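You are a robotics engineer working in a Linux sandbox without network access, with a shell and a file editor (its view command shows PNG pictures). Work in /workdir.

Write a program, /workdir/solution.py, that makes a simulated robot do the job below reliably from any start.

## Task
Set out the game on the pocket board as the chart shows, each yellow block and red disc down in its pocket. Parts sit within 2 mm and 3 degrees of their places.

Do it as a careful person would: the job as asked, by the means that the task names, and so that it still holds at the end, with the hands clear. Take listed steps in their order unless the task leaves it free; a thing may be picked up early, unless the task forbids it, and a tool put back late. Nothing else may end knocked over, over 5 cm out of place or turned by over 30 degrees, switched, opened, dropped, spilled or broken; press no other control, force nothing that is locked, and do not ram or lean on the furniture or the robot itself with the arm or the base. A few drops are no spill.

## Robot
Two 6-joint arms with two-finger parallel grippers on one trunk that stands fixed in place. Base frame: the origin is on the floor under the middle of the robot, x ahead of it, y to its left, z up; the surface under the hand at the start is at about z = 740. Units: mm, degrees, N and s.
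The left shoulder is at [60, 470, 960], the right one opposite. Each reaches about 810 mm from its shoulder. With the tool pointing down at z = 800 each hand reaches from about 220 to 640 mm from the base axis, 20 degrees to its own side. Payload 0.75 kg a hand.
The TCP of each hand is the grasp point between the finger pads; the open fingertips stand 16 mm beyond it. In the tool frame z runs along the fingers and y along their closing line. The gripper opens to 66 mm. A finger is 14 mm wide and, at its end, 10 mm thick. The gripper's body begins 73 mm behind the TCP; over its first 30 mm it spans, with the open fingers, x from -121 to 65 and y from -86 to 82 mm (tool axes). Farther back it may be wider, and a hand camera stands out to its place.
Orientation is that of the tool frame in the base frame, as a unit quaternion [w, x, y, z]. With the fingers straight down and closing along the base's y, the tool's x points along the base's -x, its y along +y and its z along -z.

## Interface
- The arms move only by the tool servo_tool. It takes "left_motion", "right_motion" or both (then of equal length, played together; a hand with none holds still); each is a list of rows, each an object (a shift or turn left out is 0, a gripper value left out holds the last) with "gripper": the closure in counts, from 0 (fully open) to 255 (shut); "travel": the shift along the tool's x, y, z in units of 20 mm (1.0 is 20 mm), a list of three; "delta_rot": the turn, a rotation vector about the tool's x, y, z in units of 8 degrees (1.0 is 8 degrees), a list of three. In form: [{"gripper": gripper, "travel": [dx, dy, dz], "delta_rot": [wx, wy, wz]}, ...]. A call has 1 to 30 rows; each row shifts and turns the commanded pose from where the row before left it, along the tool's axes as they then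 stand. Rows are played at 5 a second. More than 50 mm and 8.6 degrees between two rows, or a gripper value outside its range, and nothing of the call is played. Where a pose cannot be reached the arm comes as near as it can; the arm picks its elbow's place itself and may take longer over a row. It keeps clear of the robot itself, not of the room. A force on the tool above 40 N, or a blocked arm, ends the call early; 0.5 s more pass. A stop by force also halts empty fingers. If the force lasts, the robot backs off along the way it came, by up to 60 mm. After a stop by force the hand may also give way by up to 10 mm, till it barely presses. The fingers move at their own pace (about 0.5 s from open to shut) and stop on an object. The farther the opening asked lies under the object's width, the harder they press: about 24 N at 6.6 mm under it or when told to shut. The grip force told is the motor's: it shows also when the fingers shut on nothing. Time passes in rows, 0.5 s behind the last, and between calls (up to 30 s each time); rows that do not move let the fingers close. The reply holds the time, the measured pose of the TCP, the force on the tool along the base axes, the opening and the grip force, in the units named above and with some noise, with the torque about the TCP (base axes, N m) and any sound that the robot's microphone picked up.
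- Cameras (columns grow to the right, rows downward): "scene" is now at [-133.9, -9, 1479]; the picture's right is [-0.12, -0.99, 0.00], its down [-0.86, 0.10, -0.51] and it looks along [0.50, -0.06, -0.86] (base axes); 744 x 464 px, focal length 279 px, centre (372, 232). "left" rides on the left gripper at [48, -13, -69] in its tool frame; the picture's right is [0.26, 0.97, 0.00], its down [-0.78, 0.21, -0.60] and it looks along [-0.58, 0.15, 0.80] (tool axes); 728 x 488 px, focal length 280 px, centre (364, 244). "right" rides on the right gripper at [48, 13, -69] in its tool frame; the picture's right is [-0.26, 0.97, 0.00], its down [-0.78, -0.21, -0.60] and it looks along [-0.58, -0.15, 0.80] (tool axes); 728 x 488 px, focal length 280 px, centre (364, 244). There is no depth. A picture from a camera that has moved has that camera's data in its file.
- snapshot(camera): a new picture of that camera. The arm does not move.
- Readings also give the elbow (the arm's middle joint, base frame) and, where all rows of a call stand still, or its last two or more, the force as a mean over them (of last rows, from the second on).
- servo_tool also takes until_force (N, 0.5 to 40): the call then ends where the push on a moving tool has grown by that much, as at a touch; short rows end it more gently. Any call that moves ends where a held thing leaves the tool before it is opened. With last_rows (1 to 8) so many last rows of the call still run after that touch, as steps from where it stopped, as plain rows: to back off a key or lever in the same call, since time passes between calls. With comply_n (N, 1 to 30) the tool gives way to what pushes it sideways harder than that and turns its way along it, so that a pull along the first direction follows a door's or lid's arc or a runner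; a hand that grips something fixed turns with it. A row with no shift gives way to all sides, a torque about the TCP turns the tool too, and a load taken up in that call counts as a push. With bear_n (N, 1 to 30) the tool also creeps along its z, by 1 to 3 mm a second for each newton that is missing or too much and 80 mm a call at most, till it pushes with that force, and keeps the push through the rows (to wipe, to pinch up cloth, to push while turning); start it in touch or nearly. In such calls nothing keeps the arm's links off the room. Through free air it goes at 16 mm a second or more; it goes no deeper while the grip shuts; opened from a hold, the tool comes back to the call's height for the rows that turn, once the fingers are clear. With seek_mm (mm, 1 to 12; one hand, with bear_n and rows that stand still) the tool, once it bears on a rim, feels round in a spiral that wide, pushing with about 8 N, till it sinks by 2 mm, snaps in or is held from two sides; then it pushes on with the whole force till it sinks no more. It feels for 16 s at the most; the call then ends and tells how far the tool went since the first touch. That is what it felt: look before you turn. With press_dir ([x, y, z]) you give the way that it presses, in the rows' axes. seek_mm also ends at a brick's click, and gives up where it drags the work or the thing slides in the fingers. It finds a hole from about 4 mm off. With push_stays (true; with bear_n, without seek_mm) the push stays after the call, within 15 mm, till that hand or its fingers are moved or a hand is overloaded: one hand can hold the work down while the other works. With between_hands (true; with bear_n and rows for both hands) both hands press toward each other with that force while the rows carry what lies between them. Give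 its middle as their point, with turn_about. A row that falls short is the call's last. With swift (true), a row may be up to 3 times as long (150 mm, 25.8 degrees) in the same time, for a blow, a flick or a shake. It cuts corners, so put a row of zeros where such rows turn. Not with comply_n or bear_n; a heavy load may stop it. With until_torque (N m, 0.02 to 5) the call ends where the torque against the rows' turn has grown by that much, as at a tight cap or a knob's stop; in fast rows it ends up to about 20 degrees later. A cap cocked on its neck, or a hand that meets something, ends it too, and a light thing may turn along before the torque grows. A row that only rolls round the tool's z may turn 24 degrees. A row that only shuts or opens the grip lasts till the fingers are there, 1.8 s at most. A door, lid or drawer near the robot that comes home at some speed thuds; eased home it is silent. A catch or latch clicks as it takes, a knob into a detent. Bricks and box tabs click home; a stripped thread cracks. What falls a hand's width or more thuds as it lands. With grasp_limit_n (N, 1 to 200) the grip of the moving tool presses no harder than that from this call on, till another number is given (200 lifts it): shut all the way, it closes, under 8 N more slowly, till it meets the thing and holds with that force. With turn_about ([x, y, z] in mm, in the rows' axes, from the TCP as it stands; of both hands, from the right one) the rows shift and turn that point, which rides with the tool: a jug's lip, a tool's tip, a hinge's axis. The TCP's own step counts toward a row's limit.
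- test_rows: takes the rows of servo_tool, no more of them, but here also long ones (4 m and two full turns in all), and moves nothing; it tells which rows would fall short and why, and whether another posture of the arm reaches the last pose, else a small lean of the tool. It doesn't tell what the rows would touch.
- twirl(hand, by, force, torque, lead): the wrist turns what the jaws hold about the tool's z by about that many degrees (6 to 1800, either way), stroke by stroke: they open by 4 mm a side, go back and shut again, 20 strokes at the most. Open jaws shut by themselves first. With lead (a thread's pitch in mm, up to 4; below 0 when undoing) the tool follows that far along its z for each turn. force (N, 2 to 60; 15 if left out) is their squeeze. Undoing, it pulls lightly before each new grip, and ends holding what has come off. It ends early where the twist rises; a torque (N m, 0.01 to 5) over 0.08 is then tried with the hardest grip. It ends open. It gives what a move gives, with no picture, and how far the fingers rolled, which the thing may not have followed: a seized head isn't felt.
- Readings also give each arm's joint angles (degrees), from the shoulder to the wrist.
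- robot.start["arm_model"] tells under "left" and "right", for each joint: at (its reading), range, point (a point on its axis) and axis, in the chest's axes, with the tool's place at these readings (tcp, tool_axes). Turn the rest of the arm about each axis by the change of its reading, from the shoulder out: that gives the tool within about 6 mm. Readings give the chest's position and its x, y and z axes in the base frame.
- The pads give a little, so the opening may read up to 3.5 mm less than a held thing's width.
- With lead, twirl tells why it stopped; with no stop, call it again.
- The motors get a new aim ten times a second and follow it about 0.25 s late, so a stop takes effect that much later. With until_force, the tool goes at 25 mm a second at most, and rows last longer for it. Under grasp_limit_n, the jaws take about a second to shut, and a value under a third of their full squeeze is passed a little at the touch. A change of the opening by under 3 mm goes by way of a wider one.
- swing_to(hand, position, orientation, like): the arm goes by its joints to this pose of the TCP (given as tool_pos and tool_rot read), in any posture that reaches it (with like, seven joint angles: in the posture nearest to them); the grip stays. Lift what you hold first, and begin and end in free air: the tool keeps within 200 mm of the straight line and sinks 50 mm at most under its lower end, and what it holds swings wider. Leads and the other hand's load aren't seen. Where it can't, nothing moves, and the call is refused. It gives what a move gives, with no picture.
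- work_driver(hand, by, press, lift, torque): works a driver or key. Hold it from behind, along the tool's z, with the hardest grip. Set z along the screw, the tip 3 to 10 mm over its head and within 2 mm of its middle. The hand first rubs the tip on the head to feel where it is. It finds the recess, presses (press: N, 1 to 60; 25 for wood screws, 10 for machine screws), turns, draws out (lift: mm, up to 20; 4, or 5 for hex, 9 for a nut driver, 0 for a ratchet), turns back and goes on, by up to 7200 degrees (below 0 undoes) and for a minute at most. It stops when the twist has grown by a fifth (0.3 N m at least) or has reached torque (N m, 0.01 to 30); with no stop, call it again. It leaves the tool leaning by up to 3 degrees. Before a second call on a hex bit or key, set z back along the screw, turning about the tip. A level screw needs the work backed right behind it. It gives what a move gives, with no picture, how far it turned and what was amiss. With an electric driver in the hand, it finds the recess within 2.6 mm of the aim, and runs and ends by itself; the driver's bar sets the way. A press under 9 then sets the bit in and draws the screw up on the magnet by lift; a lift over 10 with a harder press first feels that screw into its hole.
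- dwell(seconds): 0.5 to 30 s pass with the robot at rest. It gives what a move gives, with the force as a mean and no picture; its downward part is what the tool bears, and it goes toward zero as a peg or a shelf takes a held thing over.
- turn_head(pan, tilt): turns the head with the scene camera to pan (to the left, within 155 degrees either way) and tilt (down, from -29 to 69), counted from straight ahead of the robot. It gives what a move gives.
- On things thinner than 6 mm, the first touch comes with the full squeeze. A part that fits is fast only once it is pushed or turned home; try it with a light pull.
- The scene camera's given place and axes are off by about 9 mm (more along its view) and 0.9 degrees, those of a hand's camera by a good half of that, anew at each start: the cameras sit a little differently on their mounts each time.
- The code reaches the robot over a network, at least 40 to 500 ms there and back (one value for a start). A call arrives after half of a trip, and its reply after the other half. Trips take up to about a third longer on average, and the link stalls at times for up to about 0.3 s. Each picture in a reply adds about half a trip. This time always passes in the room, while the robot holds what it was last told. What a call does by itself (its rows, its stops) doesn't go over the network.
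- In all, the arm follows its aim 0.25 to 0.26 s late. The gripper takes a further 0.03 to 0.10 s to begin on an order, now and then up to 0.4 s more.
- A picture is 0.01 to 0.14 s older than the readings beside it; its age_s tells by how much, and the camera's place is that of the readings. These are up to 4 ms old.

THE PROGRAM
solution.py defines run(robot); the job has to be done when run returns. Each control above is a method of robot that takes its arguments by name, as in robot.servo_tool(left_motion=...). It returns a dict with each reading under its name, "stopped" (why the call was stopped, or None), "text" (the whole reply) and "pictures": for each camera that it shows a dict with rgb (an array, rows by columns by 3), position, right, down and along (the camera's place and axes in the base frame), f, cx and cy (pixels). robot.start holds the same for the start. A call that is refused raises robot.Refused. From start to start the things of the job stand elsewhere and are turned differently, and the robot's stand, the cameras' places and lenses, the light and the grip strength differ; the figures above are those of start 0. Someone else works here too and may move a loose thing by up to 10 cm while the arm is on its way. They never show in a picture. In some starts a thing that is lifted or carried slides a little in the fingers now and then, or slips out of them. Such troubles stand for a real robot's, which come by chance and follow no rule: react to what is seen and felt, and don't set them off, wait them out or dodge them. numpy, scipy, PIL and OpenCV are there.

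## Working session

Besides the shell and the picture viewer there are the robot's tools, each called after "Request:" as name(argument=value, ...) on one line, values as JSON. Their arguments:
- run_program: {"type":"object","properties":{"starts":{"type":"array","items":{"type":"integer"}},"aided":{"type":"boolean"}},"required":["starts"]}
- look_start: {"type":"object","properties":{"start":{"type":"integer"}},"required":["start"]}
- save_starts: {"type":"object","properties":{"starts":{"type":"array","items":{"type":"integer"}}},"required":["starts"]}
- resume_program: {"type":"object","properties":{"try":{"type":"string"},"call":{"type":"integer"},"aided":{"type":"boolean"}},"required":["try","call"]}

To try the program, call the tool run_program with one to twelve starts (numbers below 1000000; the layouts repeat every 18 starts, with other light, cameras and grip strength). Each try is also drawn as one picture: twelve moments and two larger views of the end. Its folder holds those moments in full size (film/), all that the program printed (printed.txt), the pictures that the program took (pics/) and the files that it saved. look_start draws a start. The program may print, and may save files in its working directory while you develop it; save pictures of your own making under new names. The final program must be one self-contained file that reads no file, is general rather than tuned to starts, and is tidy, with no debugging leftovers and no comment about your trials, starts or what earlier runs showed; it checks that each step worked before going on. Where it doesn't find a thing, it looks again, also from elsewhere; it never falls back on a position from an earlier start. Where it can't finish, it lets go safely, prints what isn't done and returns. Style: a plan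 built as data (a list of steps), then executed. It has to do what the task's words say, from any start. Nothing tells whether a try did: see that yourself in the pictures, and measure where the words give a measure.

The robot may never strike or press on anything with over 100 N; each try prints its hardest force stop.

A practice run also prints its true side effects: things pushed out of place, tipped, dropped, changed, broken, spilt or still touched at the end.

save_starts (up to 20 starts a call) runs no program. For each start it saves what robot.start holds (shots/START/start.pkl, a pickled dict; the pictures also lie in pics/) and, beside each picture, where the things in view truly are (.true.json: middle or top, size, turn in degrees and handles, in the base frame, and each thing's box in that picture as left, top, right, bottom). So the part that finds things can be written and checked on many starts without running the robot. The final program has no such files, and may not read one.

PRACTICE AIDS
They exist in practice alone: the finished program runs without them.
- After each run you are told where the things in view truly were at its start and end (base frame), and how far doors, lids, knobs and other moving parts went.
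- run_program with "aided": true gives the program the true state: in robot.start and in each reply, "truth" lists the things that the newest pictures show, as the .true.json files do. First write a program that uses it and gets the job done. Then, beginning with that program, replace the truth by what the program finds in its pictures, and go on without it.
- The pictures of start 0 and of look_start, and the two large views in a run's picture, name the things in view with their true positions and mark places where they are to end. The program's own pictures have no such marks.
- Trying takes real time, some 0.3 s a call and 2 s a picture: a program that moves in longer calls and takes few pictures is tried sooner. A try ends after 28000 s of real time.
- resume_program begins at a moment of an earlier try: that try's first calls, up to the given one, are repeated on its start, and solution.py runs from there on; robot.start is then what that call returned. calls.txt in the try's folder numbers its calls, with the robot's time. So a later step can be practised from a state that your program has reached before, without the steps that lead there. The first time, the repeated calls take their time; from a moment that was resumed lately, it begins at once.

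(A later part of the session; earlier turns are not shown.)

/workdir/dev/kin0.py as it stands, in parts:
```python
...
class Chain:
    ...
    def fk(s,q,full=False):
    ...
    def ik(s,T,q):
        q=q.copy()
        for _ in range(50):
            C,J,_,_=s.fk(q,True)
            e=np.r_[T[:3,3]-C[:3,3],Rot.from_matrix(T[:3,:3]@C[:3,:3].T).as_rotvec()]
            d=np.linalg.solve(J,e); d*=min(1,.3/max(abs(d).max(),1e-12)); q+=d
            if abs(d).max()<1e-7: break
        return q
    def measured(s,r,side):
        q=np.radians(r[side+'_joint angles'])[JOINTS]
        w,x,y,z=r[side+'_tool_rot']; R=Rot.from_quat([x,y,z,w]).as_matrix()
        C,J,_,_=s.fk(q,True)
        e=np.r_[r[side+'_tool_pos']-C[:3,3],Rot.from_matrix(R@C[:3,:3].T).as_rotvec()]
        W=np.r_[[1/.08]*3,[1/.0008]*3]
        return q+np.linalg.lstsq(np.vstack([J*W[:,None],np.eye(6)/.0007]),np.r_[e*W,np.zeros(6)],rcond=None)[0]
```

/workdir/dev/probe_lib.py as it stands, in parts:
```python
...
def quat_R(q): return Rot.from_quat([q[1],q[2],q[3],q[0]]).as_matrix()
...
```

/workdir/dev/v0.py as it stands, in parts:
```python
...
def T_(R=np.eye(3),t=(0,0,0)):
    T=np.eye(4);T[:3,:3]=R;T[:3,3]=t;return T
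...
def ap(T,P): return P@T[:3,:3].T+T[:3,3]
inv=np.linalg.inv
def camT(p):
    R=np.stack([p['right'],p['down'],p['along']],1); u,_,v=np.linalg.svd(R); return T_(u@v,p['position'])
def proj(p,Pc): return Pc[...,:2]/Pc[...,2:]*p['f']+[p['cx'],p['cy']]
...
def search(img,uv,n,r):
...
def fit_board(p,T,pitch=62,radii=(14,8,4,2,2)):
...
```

View /tmp/o.png

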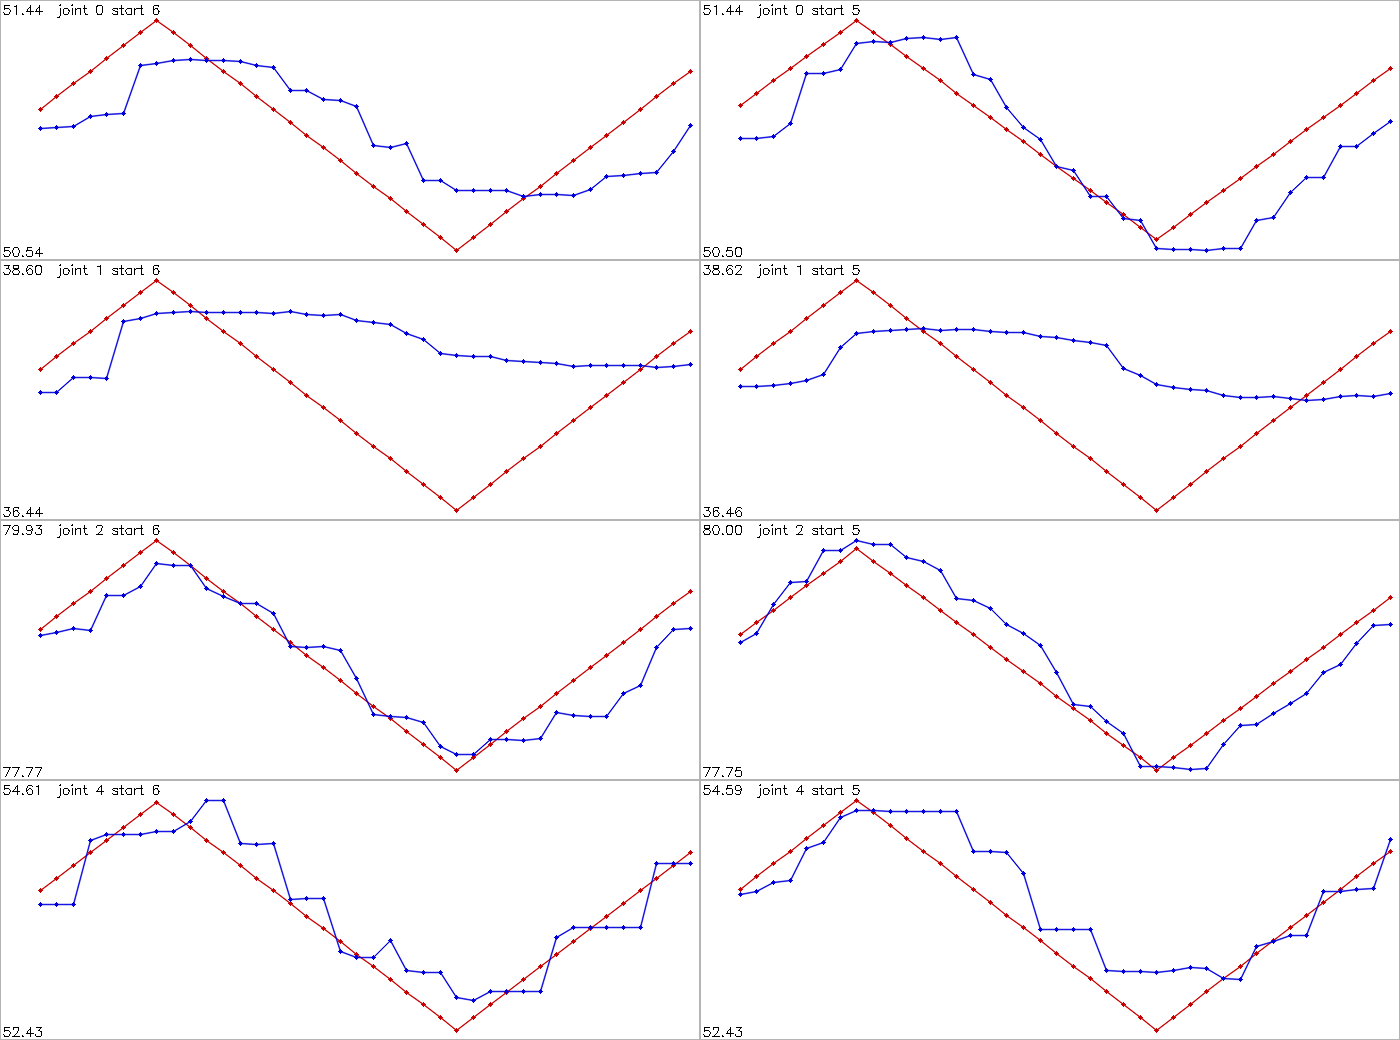

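View /tmp/h.png

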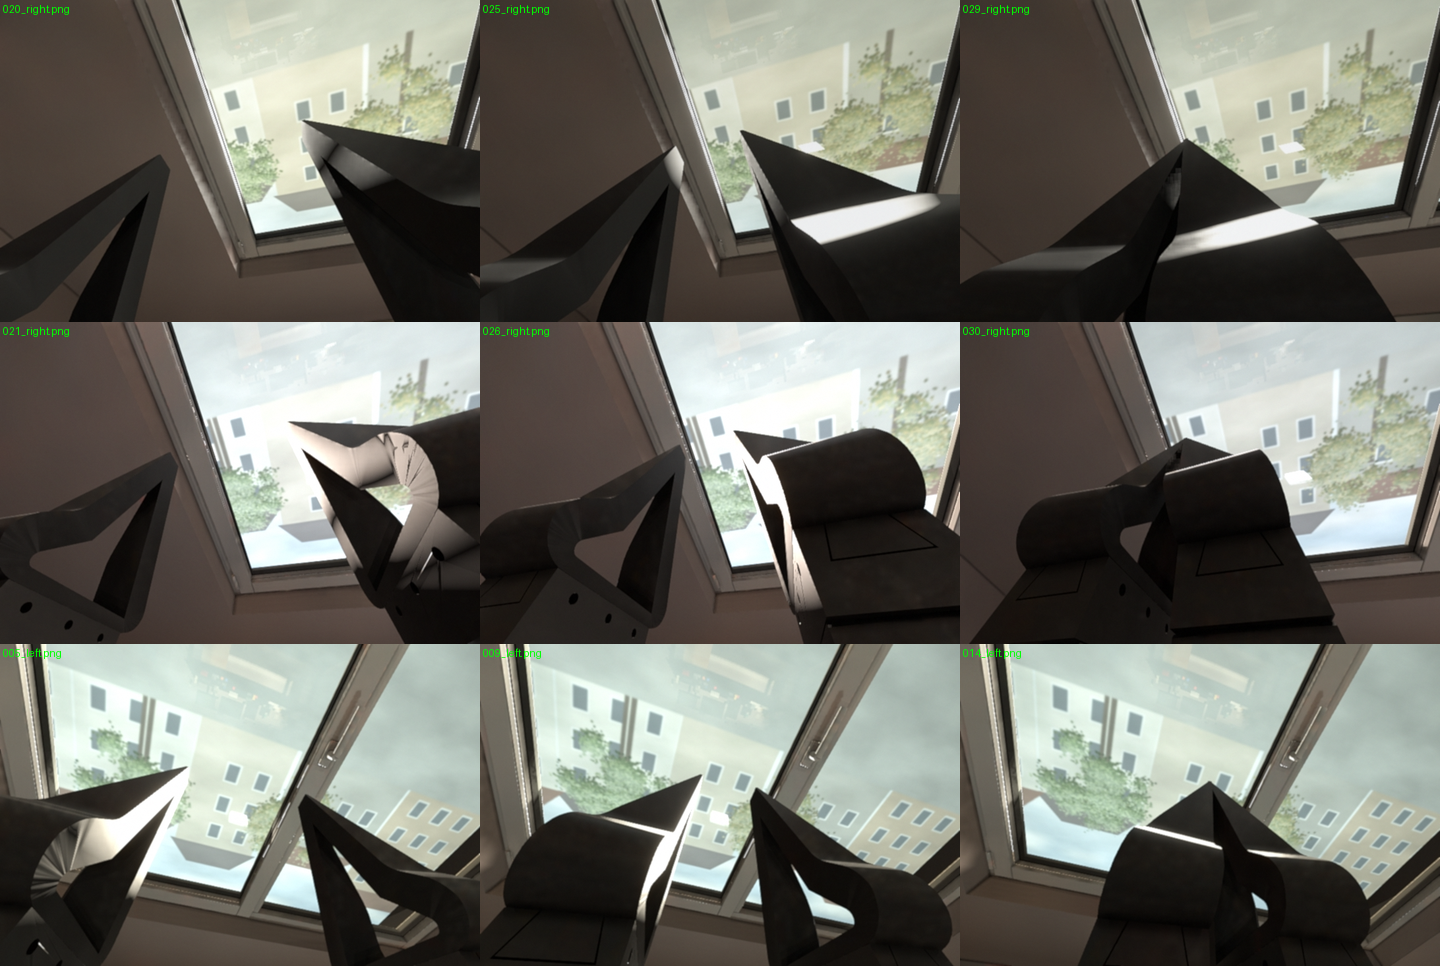

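```bash
cd /workdir/dev; cat > t9.py <<'E'
from v0 import *
from kin0 import *
from probe_lib import quat_R
np.set_printoptions(suppress=True,precision=2,linewidth=200)
def mount(side):
    s=1 if side=='right' else -1
    return None
sets=[]
def add(L,side,tag,name):
    D=[(L[i-1],d['pictures'][side]) for i,d in enumerate(L) if d['tag']==tag and side in d['pictures']]
    Xs=np.array([inv(T_(quat_R(r[side+'_tool_rot']),r[side+'_tool_pos']))@camT(p) for r,p in D])
    X=T_(Rot.from_matrix(Xs[:,:3,:3]).mean().as_matrix(),Xs[:,:3,3].mean(0))
    sets.append(dict(name=name,side=side,X=X,pics=[(r[side+'_gripper_width'],p) for r,p in D if r[side+'_gripper_width']>10]))
L=pickle.load(open('/workdir/runs/003_start0/log.pkl','rb')); add(L,'right','grip','0R')
for s in (6,5,10):
    L=pickle.load(open(f'/workdir/runs/006_start{s}/log.pkl','rb'))
    for side in('left','right'): add(L,side,'fing',f'{s}{side}')
L=pickle.load(open('/workdir/runs/005_start6/log.pkl','rb'))
for k,side in ((1,'left'),(2,'right')):
    add(L,side,'cal','x'); e=sets.pop(); sets[k]['pics']+=e['pics'][:6]; print(side,e['X'].round(4).tolist())
del L
def lines(g,w):
    a,k,t0,m,a2,k2,yi,mi=g; P=[];D=[];K=[]
    for s in (-1,1):
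        for h in np.arange(1.5,26,1.):
            P.append([a+k*h,s*(w/2+t0+m*h),16-h]);D.append([k,s*m,-1]);K.append(0)
        for x in np.linspace(-2.2,2.2,8): P.append([x,s*(w/2+yi),16]);D.append([1,0,0]);K.append(1)
        for h in np.arange(1.5,40,1.5):
            P.append([-a2-k2*h,s*(w/2+yi+mi*h),16-h]);D.append([-k2,s*mi,-1]);K.append(2)
    return np.array(P),np.array(D),np.array(K)
def nrm(p,T,P,D):
    uv=proj(p,ap(T,P)); t=proj(p,ap(T,P+.1*D))-uv; t/=np.linalg.norm(t,axis=1)[:,None]; return uv,np.stack([-t[:,1],t[:,0]],1)
g=np.array([3.5,.39,1,.3,3.5,.39,0,0])
for S in sets:
    S['im']=[cv2.GaussianBlur(np.log(p['rgb'].astype('f4').mean(2)+20),(0,0),1.) for w,p in S['pics']]
    G=np.stack(np.meshgrid(*[np.arange(-14,14.1,1.)]*3,indexing='ij'),-1).reshape(-1,3); sc=np.zeros(len(G))
    for (w,p),im in zip(S['pics'],S['im']):
        im=cv2.GaussianBlur(im,(0,0),1.5); gx,gy=cv2.Sobel(im,5,1,0)/8,cv2.Sobel(im,5,0,1)/8
        P,D,K=lines(g,w); Ti=inv(S['X']); _,n=nrm(p,Ti,P,D)
        uv=np.round(proj(p,ap(Ti,P[None]-G[:,None]))).astype(int); u=uv[...,0].clip(0,727); v=uv[...,1].clip(0,487)
        sc+=np.minimum(abs(gx[v,u]*n[:,0]+gy[v,u]*n[:,1]),.05).sum(1)
    S['x']=np.r_[G[sc.argmax()],0,0,0]; print(S['name'],S['x'])
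def Xof(S,x):
    X=S['X'].copy(); X[:3,3]+=x[:3]; X[:3,:3]=Rot.from_rotvec(np.radians(x[3:])).as_matrix()@X[:3,:3]; return X
for r in (8,6,4,3,2,2):
    M=[]
    for S in sets:
        for (w,p),im in zip(S['pics'],S['im']):
            P,D,K=lines(g,w); uv,n=nrm(p,inv(Xof(S,S['x'])),P,D)
            o1,g1=search(im,uv,n,r); o2,g2=search(-im,uv,n,r); o=np.where(g1>g2,o1,o2); ok=np.maximum(g1,g2)>.06
            M.append((S,w,p,uv+n*o[:,None],n,ok,K))
    def fn(x):
        out=[]; xs={id(S):x[8+6*i:14+6*i] for i,S in enumerate(sets)}
        for S,w,p,q,n,ok,K in M:
            P,D,K=lines(x[:8],w); out.append((((proj(p,ap(inv(Xof(S,xs[id(S)])),P))-q)*n).sum(1))[ok])
        return np.r_[np.concatenate(out),np.concatenate([v[3:]/.3*2 for v in xs.values()]),(x[0]-x[4])*5]
    s=least_squares(fn,np.r_[g,np.concatenate([S['x'] for S in sets])],loss='cauchy',f_scale=max(.5,r/5),max_nfev=12)
    g=s.x[:8]
    for i,S in enumerate(sets): S['x']=s.x[8+6*i:14+6*i]
    print(r,g.round(3).tolist(),np.median(abs(s.fun)))
for S in sets: print(S['name'],S['x'],'in cam axes',S['X'][:3,:3].T@S['x'][:3])
ims=[]
for S,w,p,q,n,ok,K in [M[i] for i in (0,2,8,13,18,24,29,32,35,37,39,40)]:
    o=cv2.resize((255*(p['rgb'][130:330,214:514]/255.)**.6).astype('u1'),None,fx=1.2,fy=1.2)
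    for u in proj(p,ap(inv(Xof(S,S['x'])),lines(g,w)[0])): cv2.circle(o,tuple(((u-[214,130]+.5)*1.2).astype(int).tolist()),1,(255,0,0),-1)
    ims.append(o)
cv2.imwrite('/tmp/o.png',np.vstack([np.hstack(ims[i:i+4]) for i in (0,4,8)])[...,::-1])
E
time python3 t9.py
```

```text
left [[0.2574, -0.7753, -0.5768, 48.0825], [0.9663, 0.2067, 0.1534, -12.2791], [0.0003, -0.5968, 0.8024, -69.47], [0.0, 0.0, 0.0, 1.0]]
right [[-0.2552, -0.7762, -0.5765, 48.4496], [0.9669, -0.2052, -0.1518, 12.6911], [-0.0005, -0.5961, 0.8029, -69.0459], [0.0, 0.0, 0.0, 1.0]]
0R [-1.  1. -4.  0.  0.  0.]
6left [-9.  5.  1.  0.  0.  0.]
6right [-5.  4. 13.  0.  0.  0.]
5left [-9.  2. 13.  0.  0.  0.]
5right [-12.   1.   3.   0.   0.   0.]
10left [-1. -3.  9.  0.  0.  0.]
10right [-7. -2.  1.  0.  0.  0.]
8 [4.798, 0.222, 1.148, 0.518, 4.802, 0.366, -0.28, 0.091] 0.5336110778975593
6 [4.802, 0.188, 1.148, 0.492, 4.816, 0.37, -0.299, 0.104] 0.45931964310294093
4 [4.825, 0.194, 1.363, 0.471, 4.831, 0.377, -0.233, 0.108] 0.3345663852683497
3 [4.846, 0.197, 1.595, 0.452, 4.845, 0.366, -0.139, 0.102] 0.26586067405039004
2 [4.814, 0.198, 1.76, 0.447, 4.813, 0.364, -0.225, 0.102] 0.25882224576016766
2 [4.807, 0.198, 1.78, 0.447, 4.807, 0.364, -0.247, 0.102] 0.2588824455754343
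0R [-2.75  2.61 -2.03  0.67  0.31  0.26] in cam axes [ 3.23  2.8  -0.44]
6left [-9.67  4.59  0.63 -0.56 -0.08  0.11] in cam axes [1.95 8.07 6.78]
6right [-5.56  4.39 13.92 -0.04  0.07  0.2 ] in cam axes [ 5.65 -4.89 13.72]
5left [-9.82 -0.37 11.94 -2.33  0.93 -0.3 ] in cam axes [-2.88  0.42 15.19]
5right [ -7.81   5.46 -11.09   0.25  -0.1    0.16] in cam axes [ 7.3  11.55 -5.21]
10left [ 2.98 -6.11 -0.85 -0.11  0.08 -0.06] in cam axes [-5.15 -3.06 -3.34]
10right [-7.53 -1.69  1.52  0.13 -0.02 -0.48] in cam axes [0.3  5.28 5.82]Traceback (most recent call last):
  File "/workdir/dev/t9.py", line 63, in <module>
    for S,w,p,q,n,ok,K in [M[i] for i in (0,2,8,13,18,24,29,32,35,37,39,40)]:
                           ~^^^
IndexError: list index out of range

real	0m50.761s
user	0m48.784s
sys	0m7.963s
```

View /tmp/o.png

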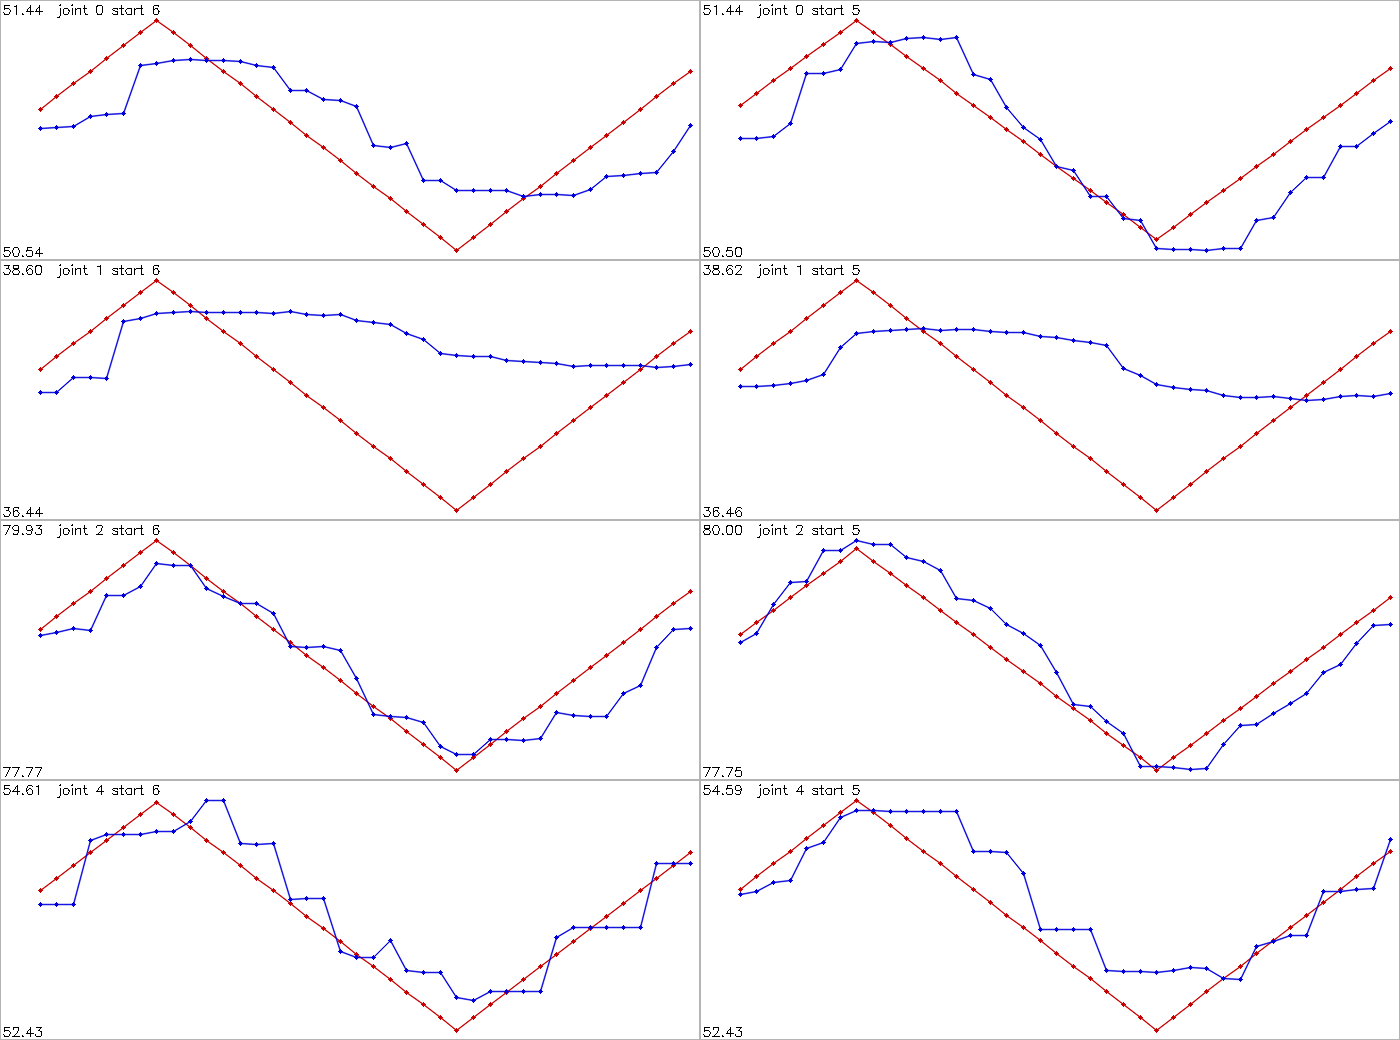

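```bash
cd /workdir/dev; sed -i 's/(0,2,8,13,18,24,29,32,35,37,39,40)/(0,2,8,12,18,23,25,29,30,32,35,37)/' t9.py; python3 t9.py | tail -1
```

```text
10right [-7.53 -1.69  1.52  0.13 -0.02 -0.48] in cam axes [0.3  5.28 5.82]
```

View /tmp/o.png

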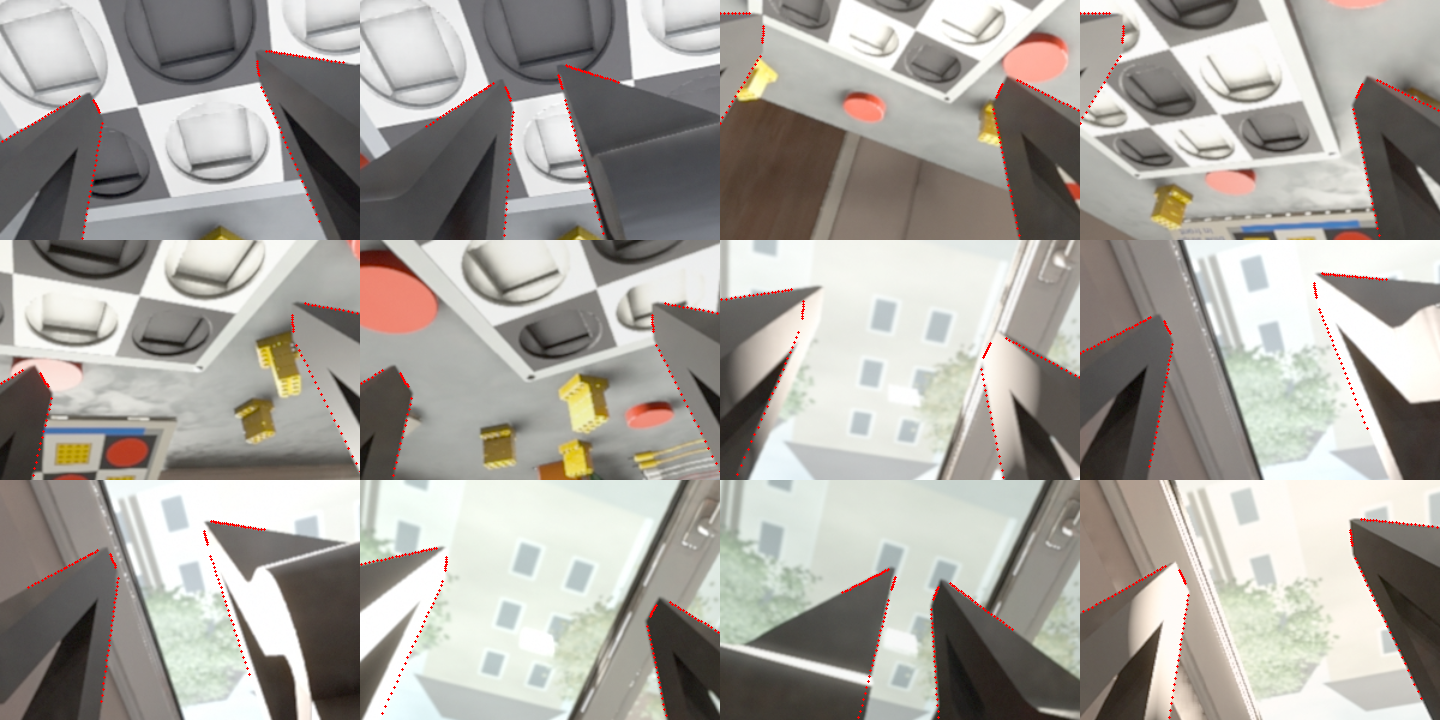

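```bash
cd /workdir/dev; cat > t10.py <<'E'
from v0 import *
from kin0 import *
np.set_printoptions(suppress=True,precision=2,linewidth=200)
rows=[]
for f in ('003_start0','004_start0','005_start6','006_start5','006_start10'):
    L=pickle.load(open(f'/workdir/runs/{f}/log.pkl','rb'))
    for side in('left','right'):
        c=Chain(L[0],side); prev=None
        for d in L[1:]:
            if d.get('side')!=side or 'cmd_p' not in d: continue
            q=c.measured(d,side); T=T_(d['cmd_R'],d['cmd_p']); qc=c.ik(T,q)
            if prev is not None and d['tag'] in('cal','go','mv','board','blk','disc','up','b','chart'):
                rv=Rot.from_matrix(prev[:3,:3].T@T[:3,:3]).as_rotvec(); dp=T[:3,3]-prev[:3,3]
                n=max(1,np.ceil(np.linalg.norm(dp)/25),np.ceil(np.degrees(np.linalg.norm(rv))/7))
                qb=c.ik(T_(T[:3,:3]@Rot.from_rotvec(-rv/n).as_matrix(),T[:3,3]-dp/n),qc)
                TT,J,A,P=c.fk(q,True)
                pts=[(P[1]+P[2])/2,(P[2]+P[4])/2,P[4]*.5+TT[:3,3]*.5]; ms=[.8,.9,1.0]; first=[1,2,5]
                g=np.array([sum(m*9.81*np.dot(np.cross(p-P[j],[0,0,-1]),A[j])/1000 for p,m,f in zip(pts,ms,first) if j<=f) for j in range(6)])
                rows.append((np.degrees(qc-qb),np.degrees(qc-q),g,np.hypot(*(P[4]-P[1])[:2])))
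            prev=T
    del L
V,E,G,Rr=map(np.array,zip(*rows))
for j in range(6):
    for s in(1,-1):
        m=V[:,j]*s>.4; x=Rr[m]/500-1
        k=np.polyfit(x,E[m,j],1); print(j,s,m.sum(),'lead at 500',k[1].round(2),'slope',k[0].round(2),'sd',np.std(E[m,j]-np.polyval(k,x)).round(2),'corr v',np.corrcoef(abs(V[m,j]),E[m,j])[0,1].round(2))
L=pickle.load(open('/workdir/runs/003_start0/log.pkl','rb')); res=pickle.load(open('/tmp/res.pkl','rb'))
for gam in (1,1.5,2.2):
    p=dict(L[11]['pictures']['right']); p['rgb']=255*(p['rgb']/255.)**gam
    T,s,_=fit_board(p,res[11][0],radii=(2,2)); print(gam,s.x[6],np.median(abs(s.fun)))
E
python3 t10.py
```

```text
0 1 30 lead at 500 -0.01 slope 0.83 sd 0.16 corr v 0.0
0 -1 31 lead at 500 -0.04 slope -0.67 sd 0.17 corr v 0.59
1 1 52 lead at 500 0.23 slope -1.56 sd 0.28 corr v -0.06
1 -1 20 lead at 500 -1.43 slope -2.33 sd 0.16 corr v 0.49
2 1 29 lead at 500 0.78 slope 1.52 sd 0.19 corr v 0.08
2 -1 47 lead at 500 -0.19 slope 2.29 sd 0.47 corr v 0.27
3 1 26 lead at 500 0.16 slope 0.2 sd 0.46 corr v 0.24
3 -1 23 lead at 500 -0.2 slope 1.14 sd 0.24 corr v -0.5
4 1 46 lead at 500 -0.1 slope -1.38 sd 0.33 corr v -0.15
4 -1 32 lead at 500 -0.63 slope -0.66 sd 0.18 corr v 0.24
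5 1 30 lead at 500 0.26 slope 0.56 sd 0.25 corr v -0.25
5 -1 45 lead at 500 -0.25 slope -0.62 sd 0.41 corr v -0.31
1 -0.38907066944303037 0.11726968345837169
1.5 -0.2964697082951199 0.127732545323162
2.2 -0.19700990984204195 0.11918706884026699
```

```bash
cd /workdir; ls; ls dev runs; cat dev/probe_lib.py; cat dev/kin0.py
```

```text
dev
pics
runs
shots
show.py
solution.py
start0
dev:
cal6.pkl
kin0.py
layouts.pkl
mont.py
ortho.py
plot.py
probe_lib.py
t1.py
t10.py
t2.py
t3.py
t4.py
t5.py
t6.py
t7.py
t8.py
t9.py
v0.py
zoom.py

runs:
002_start10
003_start0
004_start0
005_start6
006_start10
006_start5
006_start6
import numpy as np, pickle, time
from scipy.spatial.transform import Rotation as Rot
LOG=[]
def quat_R(q): return Rot.from_quat([q[1],q[2],q[3],q[0]]).as_matrix()
def down_R(yaw=0.,pitch=0.):
    return Rot.from_euler('z',yaw,degrees=True).as_matrix()@Rot.from_euler('y',pitch,degrees=True).as_matrix()@np.diag([-1.,1.,-1.])
def rec(tag,r,**kw):
    d=dict(r); d['tag']=tag; d.update(kw); LOG.append(d); return r
def dump(): pickle.dump(LOG,open('log.pkl','wb'))
class Arm:
    def __init__(s,robot,side):
        s.robot=robot; s.side=side; s.r=robot.start
        s.p=np.array(s.r[side+'_tool_pos']); s.R=quat_R(s.r[side+'_tool_rot']); s.g=0
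    def pos(s): return np.array(s.r[s.side+'_tool_pos'])
    def rot(s): return quat_R(s.r[s.side+'_tool_rot'])
    def go(s,p=None,R=None,g=None,step=25,tag='go',hold=0,**kw):
        p=s.p if p is None else np.array(p,float); R=s.R if R is None else R
        if g is not None: s.g=g
        rv=Rot.from_matrix(s.R.T@R).as_rotvec()
        n=int(max(1,np.ceil(np.linalg.norm(p-s.p)/step),np.ceil(np.degrees(np.linalg.norm(rv))/7)))
        rows=[]; Rc=s.R.copy()
        for i in range(n):
            rows.append(dict(gripper=s.g,travel=list(Rc.T@(p-s.p)/n/20),delta_rot=list(np.degrees(rv)/n/8)))
            Rc=Rc@Rot.from_rotvec(rv/n).as_matrix()
        rows+= [dict(gripper=s.g)]*hold
        for i in range(0,len(rows),30):
            s.r=s.robot.servo_tool(**{s.side+'_motion':rows[i:i+30]},**kw)
        s.p=p; s.R=R
        rec(tag,s.r,cmd_p=p,cmd_R=R,side=s.side)
        e=np.degrees(Rot.from_matrix(s.rot()@R.T).as_rotvec())
        print(tag,s.side,'t',s.r['time_s'],'cmd',p.round(1),'err',(s.pos()-p).round(1),e.round(2),'F',s.r[s.side+'_force'],'w',s.r[s.side+'_gripper_width'],s.r[s.side+'_finger_force'],s.r['stopped'],list(s.r['pictures']))
        return s.r
    def snap(s,tag='snap',cam=None):
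        s.r=s.robot.snapshot(camera=cam or s.side); rec(tag,s.r,side=s.side); return s.r
def T_(R=np.eye(3),t=(0,0,0)):
    T=np.eye(4);T[:3,:3]=R;T[:3,3]=t;return T
def through(s,Ts,tag,hold=0,**kw):
    rows=[]
    for T in Ts:
        rv=Rot.from_matrix(s.R.T@T[:3,:3]).as_rotvec()
        rows.append(dict(gripper=s.g,travel=list(s.R.T@(T[:3,3]-s.p)/20),delta_rot=list(np.degrees(rv)/8)))
        s.p=T[:3,3].copy(); s.R=T[:3,:3].copy()
    rows+=[dict(gripper=s.g)]*hold
    s.r=s.robot.servo_tool(**{s.side+'_motion':rows},**kw)
    rec(tag,s.r,cmd_p=s.p,cmd_R=s.R,side=s.side)
    e=np.degrees(Rot.from_matrix(s.rot()@s.R.T).as_rotvec())
    print(tag,s.side,'t',s.r['time_s'],'pos',s.pos(),'err',(s.pos()-s.p).round(1),e.round(2),s.r['stopped'])
Arm.through=through
import numpy as np
from scipy.spatial.transform import Rotation as Rot
JOINTS=[0,1,3,4,5,6]
def turn(axis,a):
    x,y,z=axis; K=np.array([[0,-z,y],[z,0,-x],[-y,x,0]])
    return np.eye(3)+np.sin(a)*K+(1-np.cos(a))*K@K
class Chain:
    def __init__(s,start,side):
        m=start['arm_model'][side]
        s.at=np.radians(m['at'])[JOINTS]; s.range=np.radians(m['range'])[JOINTS]
        base=np.array([0,0,960.])
        s.point=np.array(m['point'])[JOINTS]+base
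        ax=np.array(m['axis'])[JOINTS]; s.axis=ax/np.linalg.norm(ax,axis=1)[:,None]
        s.home=np.eye(4); s.home[:3,:3]=Rot.from_matrix(np.array(m['tool_axes']).T).as_matrix(); s.home[:3,3]=m['tcp']+base
    def fk(s,q,full=False):
        T=np.eye(4); A=[];P=[]
        for a,p,d in zip(s.axis,s.point,q-s.at):
            A.append(T[:3,:3]@a); P.append(T[:3,:3]@p+T[:3,3])
            M=np.eye(4); M[:3,:3]=turn(a,d); M[:3,3]=p-M[:3,:3]@p; T=T@M
        T=T@s.home
        if not full: return T
        A=np.array(A);P=np.array(P)
        return T,np.vstack([np.cross(A,T[:3,3]-P).T,A.T]),A,P
    def ik(s,T,q):
        q=q.copy()
        for _ in range(50):
            C,J,_,_=s.fk(q,True)
            e=np.r_[T[:3,3]-C[:3,3],Rot.from_matrix(T[:3,:3]@C[:3,:3].T).as_rotvec()]
            d=np.linalg.solve(J,e); d*=min(1,.3/max(abs(d).max(),1e-12)); q+=d
            if abs(d).max()<1e-7: break
        return q
    def measured(s,r,side):
        q=np.radians(r[side+'_joint angles'])[JOINTS]
        w,x,y,z=r[side+'_tool_rot']; R=Rot.from_quat([x,y,z,w]).as_matrix()
        C,J,_,_=s.fk(q,True)
        e=np.r_[r[side+'_tool_pos']-C[:3,3],Rot.from_matrix(R@C[:3,:3].T).as_rotvec()]
        W=np.r_[[1/.08]*3,[1/.0008]*3]
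        return q+np.linalg.lstsq(np.vstack([J*W[:,None],np.eye(6)/.0007]),np.r_[e*W,np.zeros(6)],rcond=None)[0]
```

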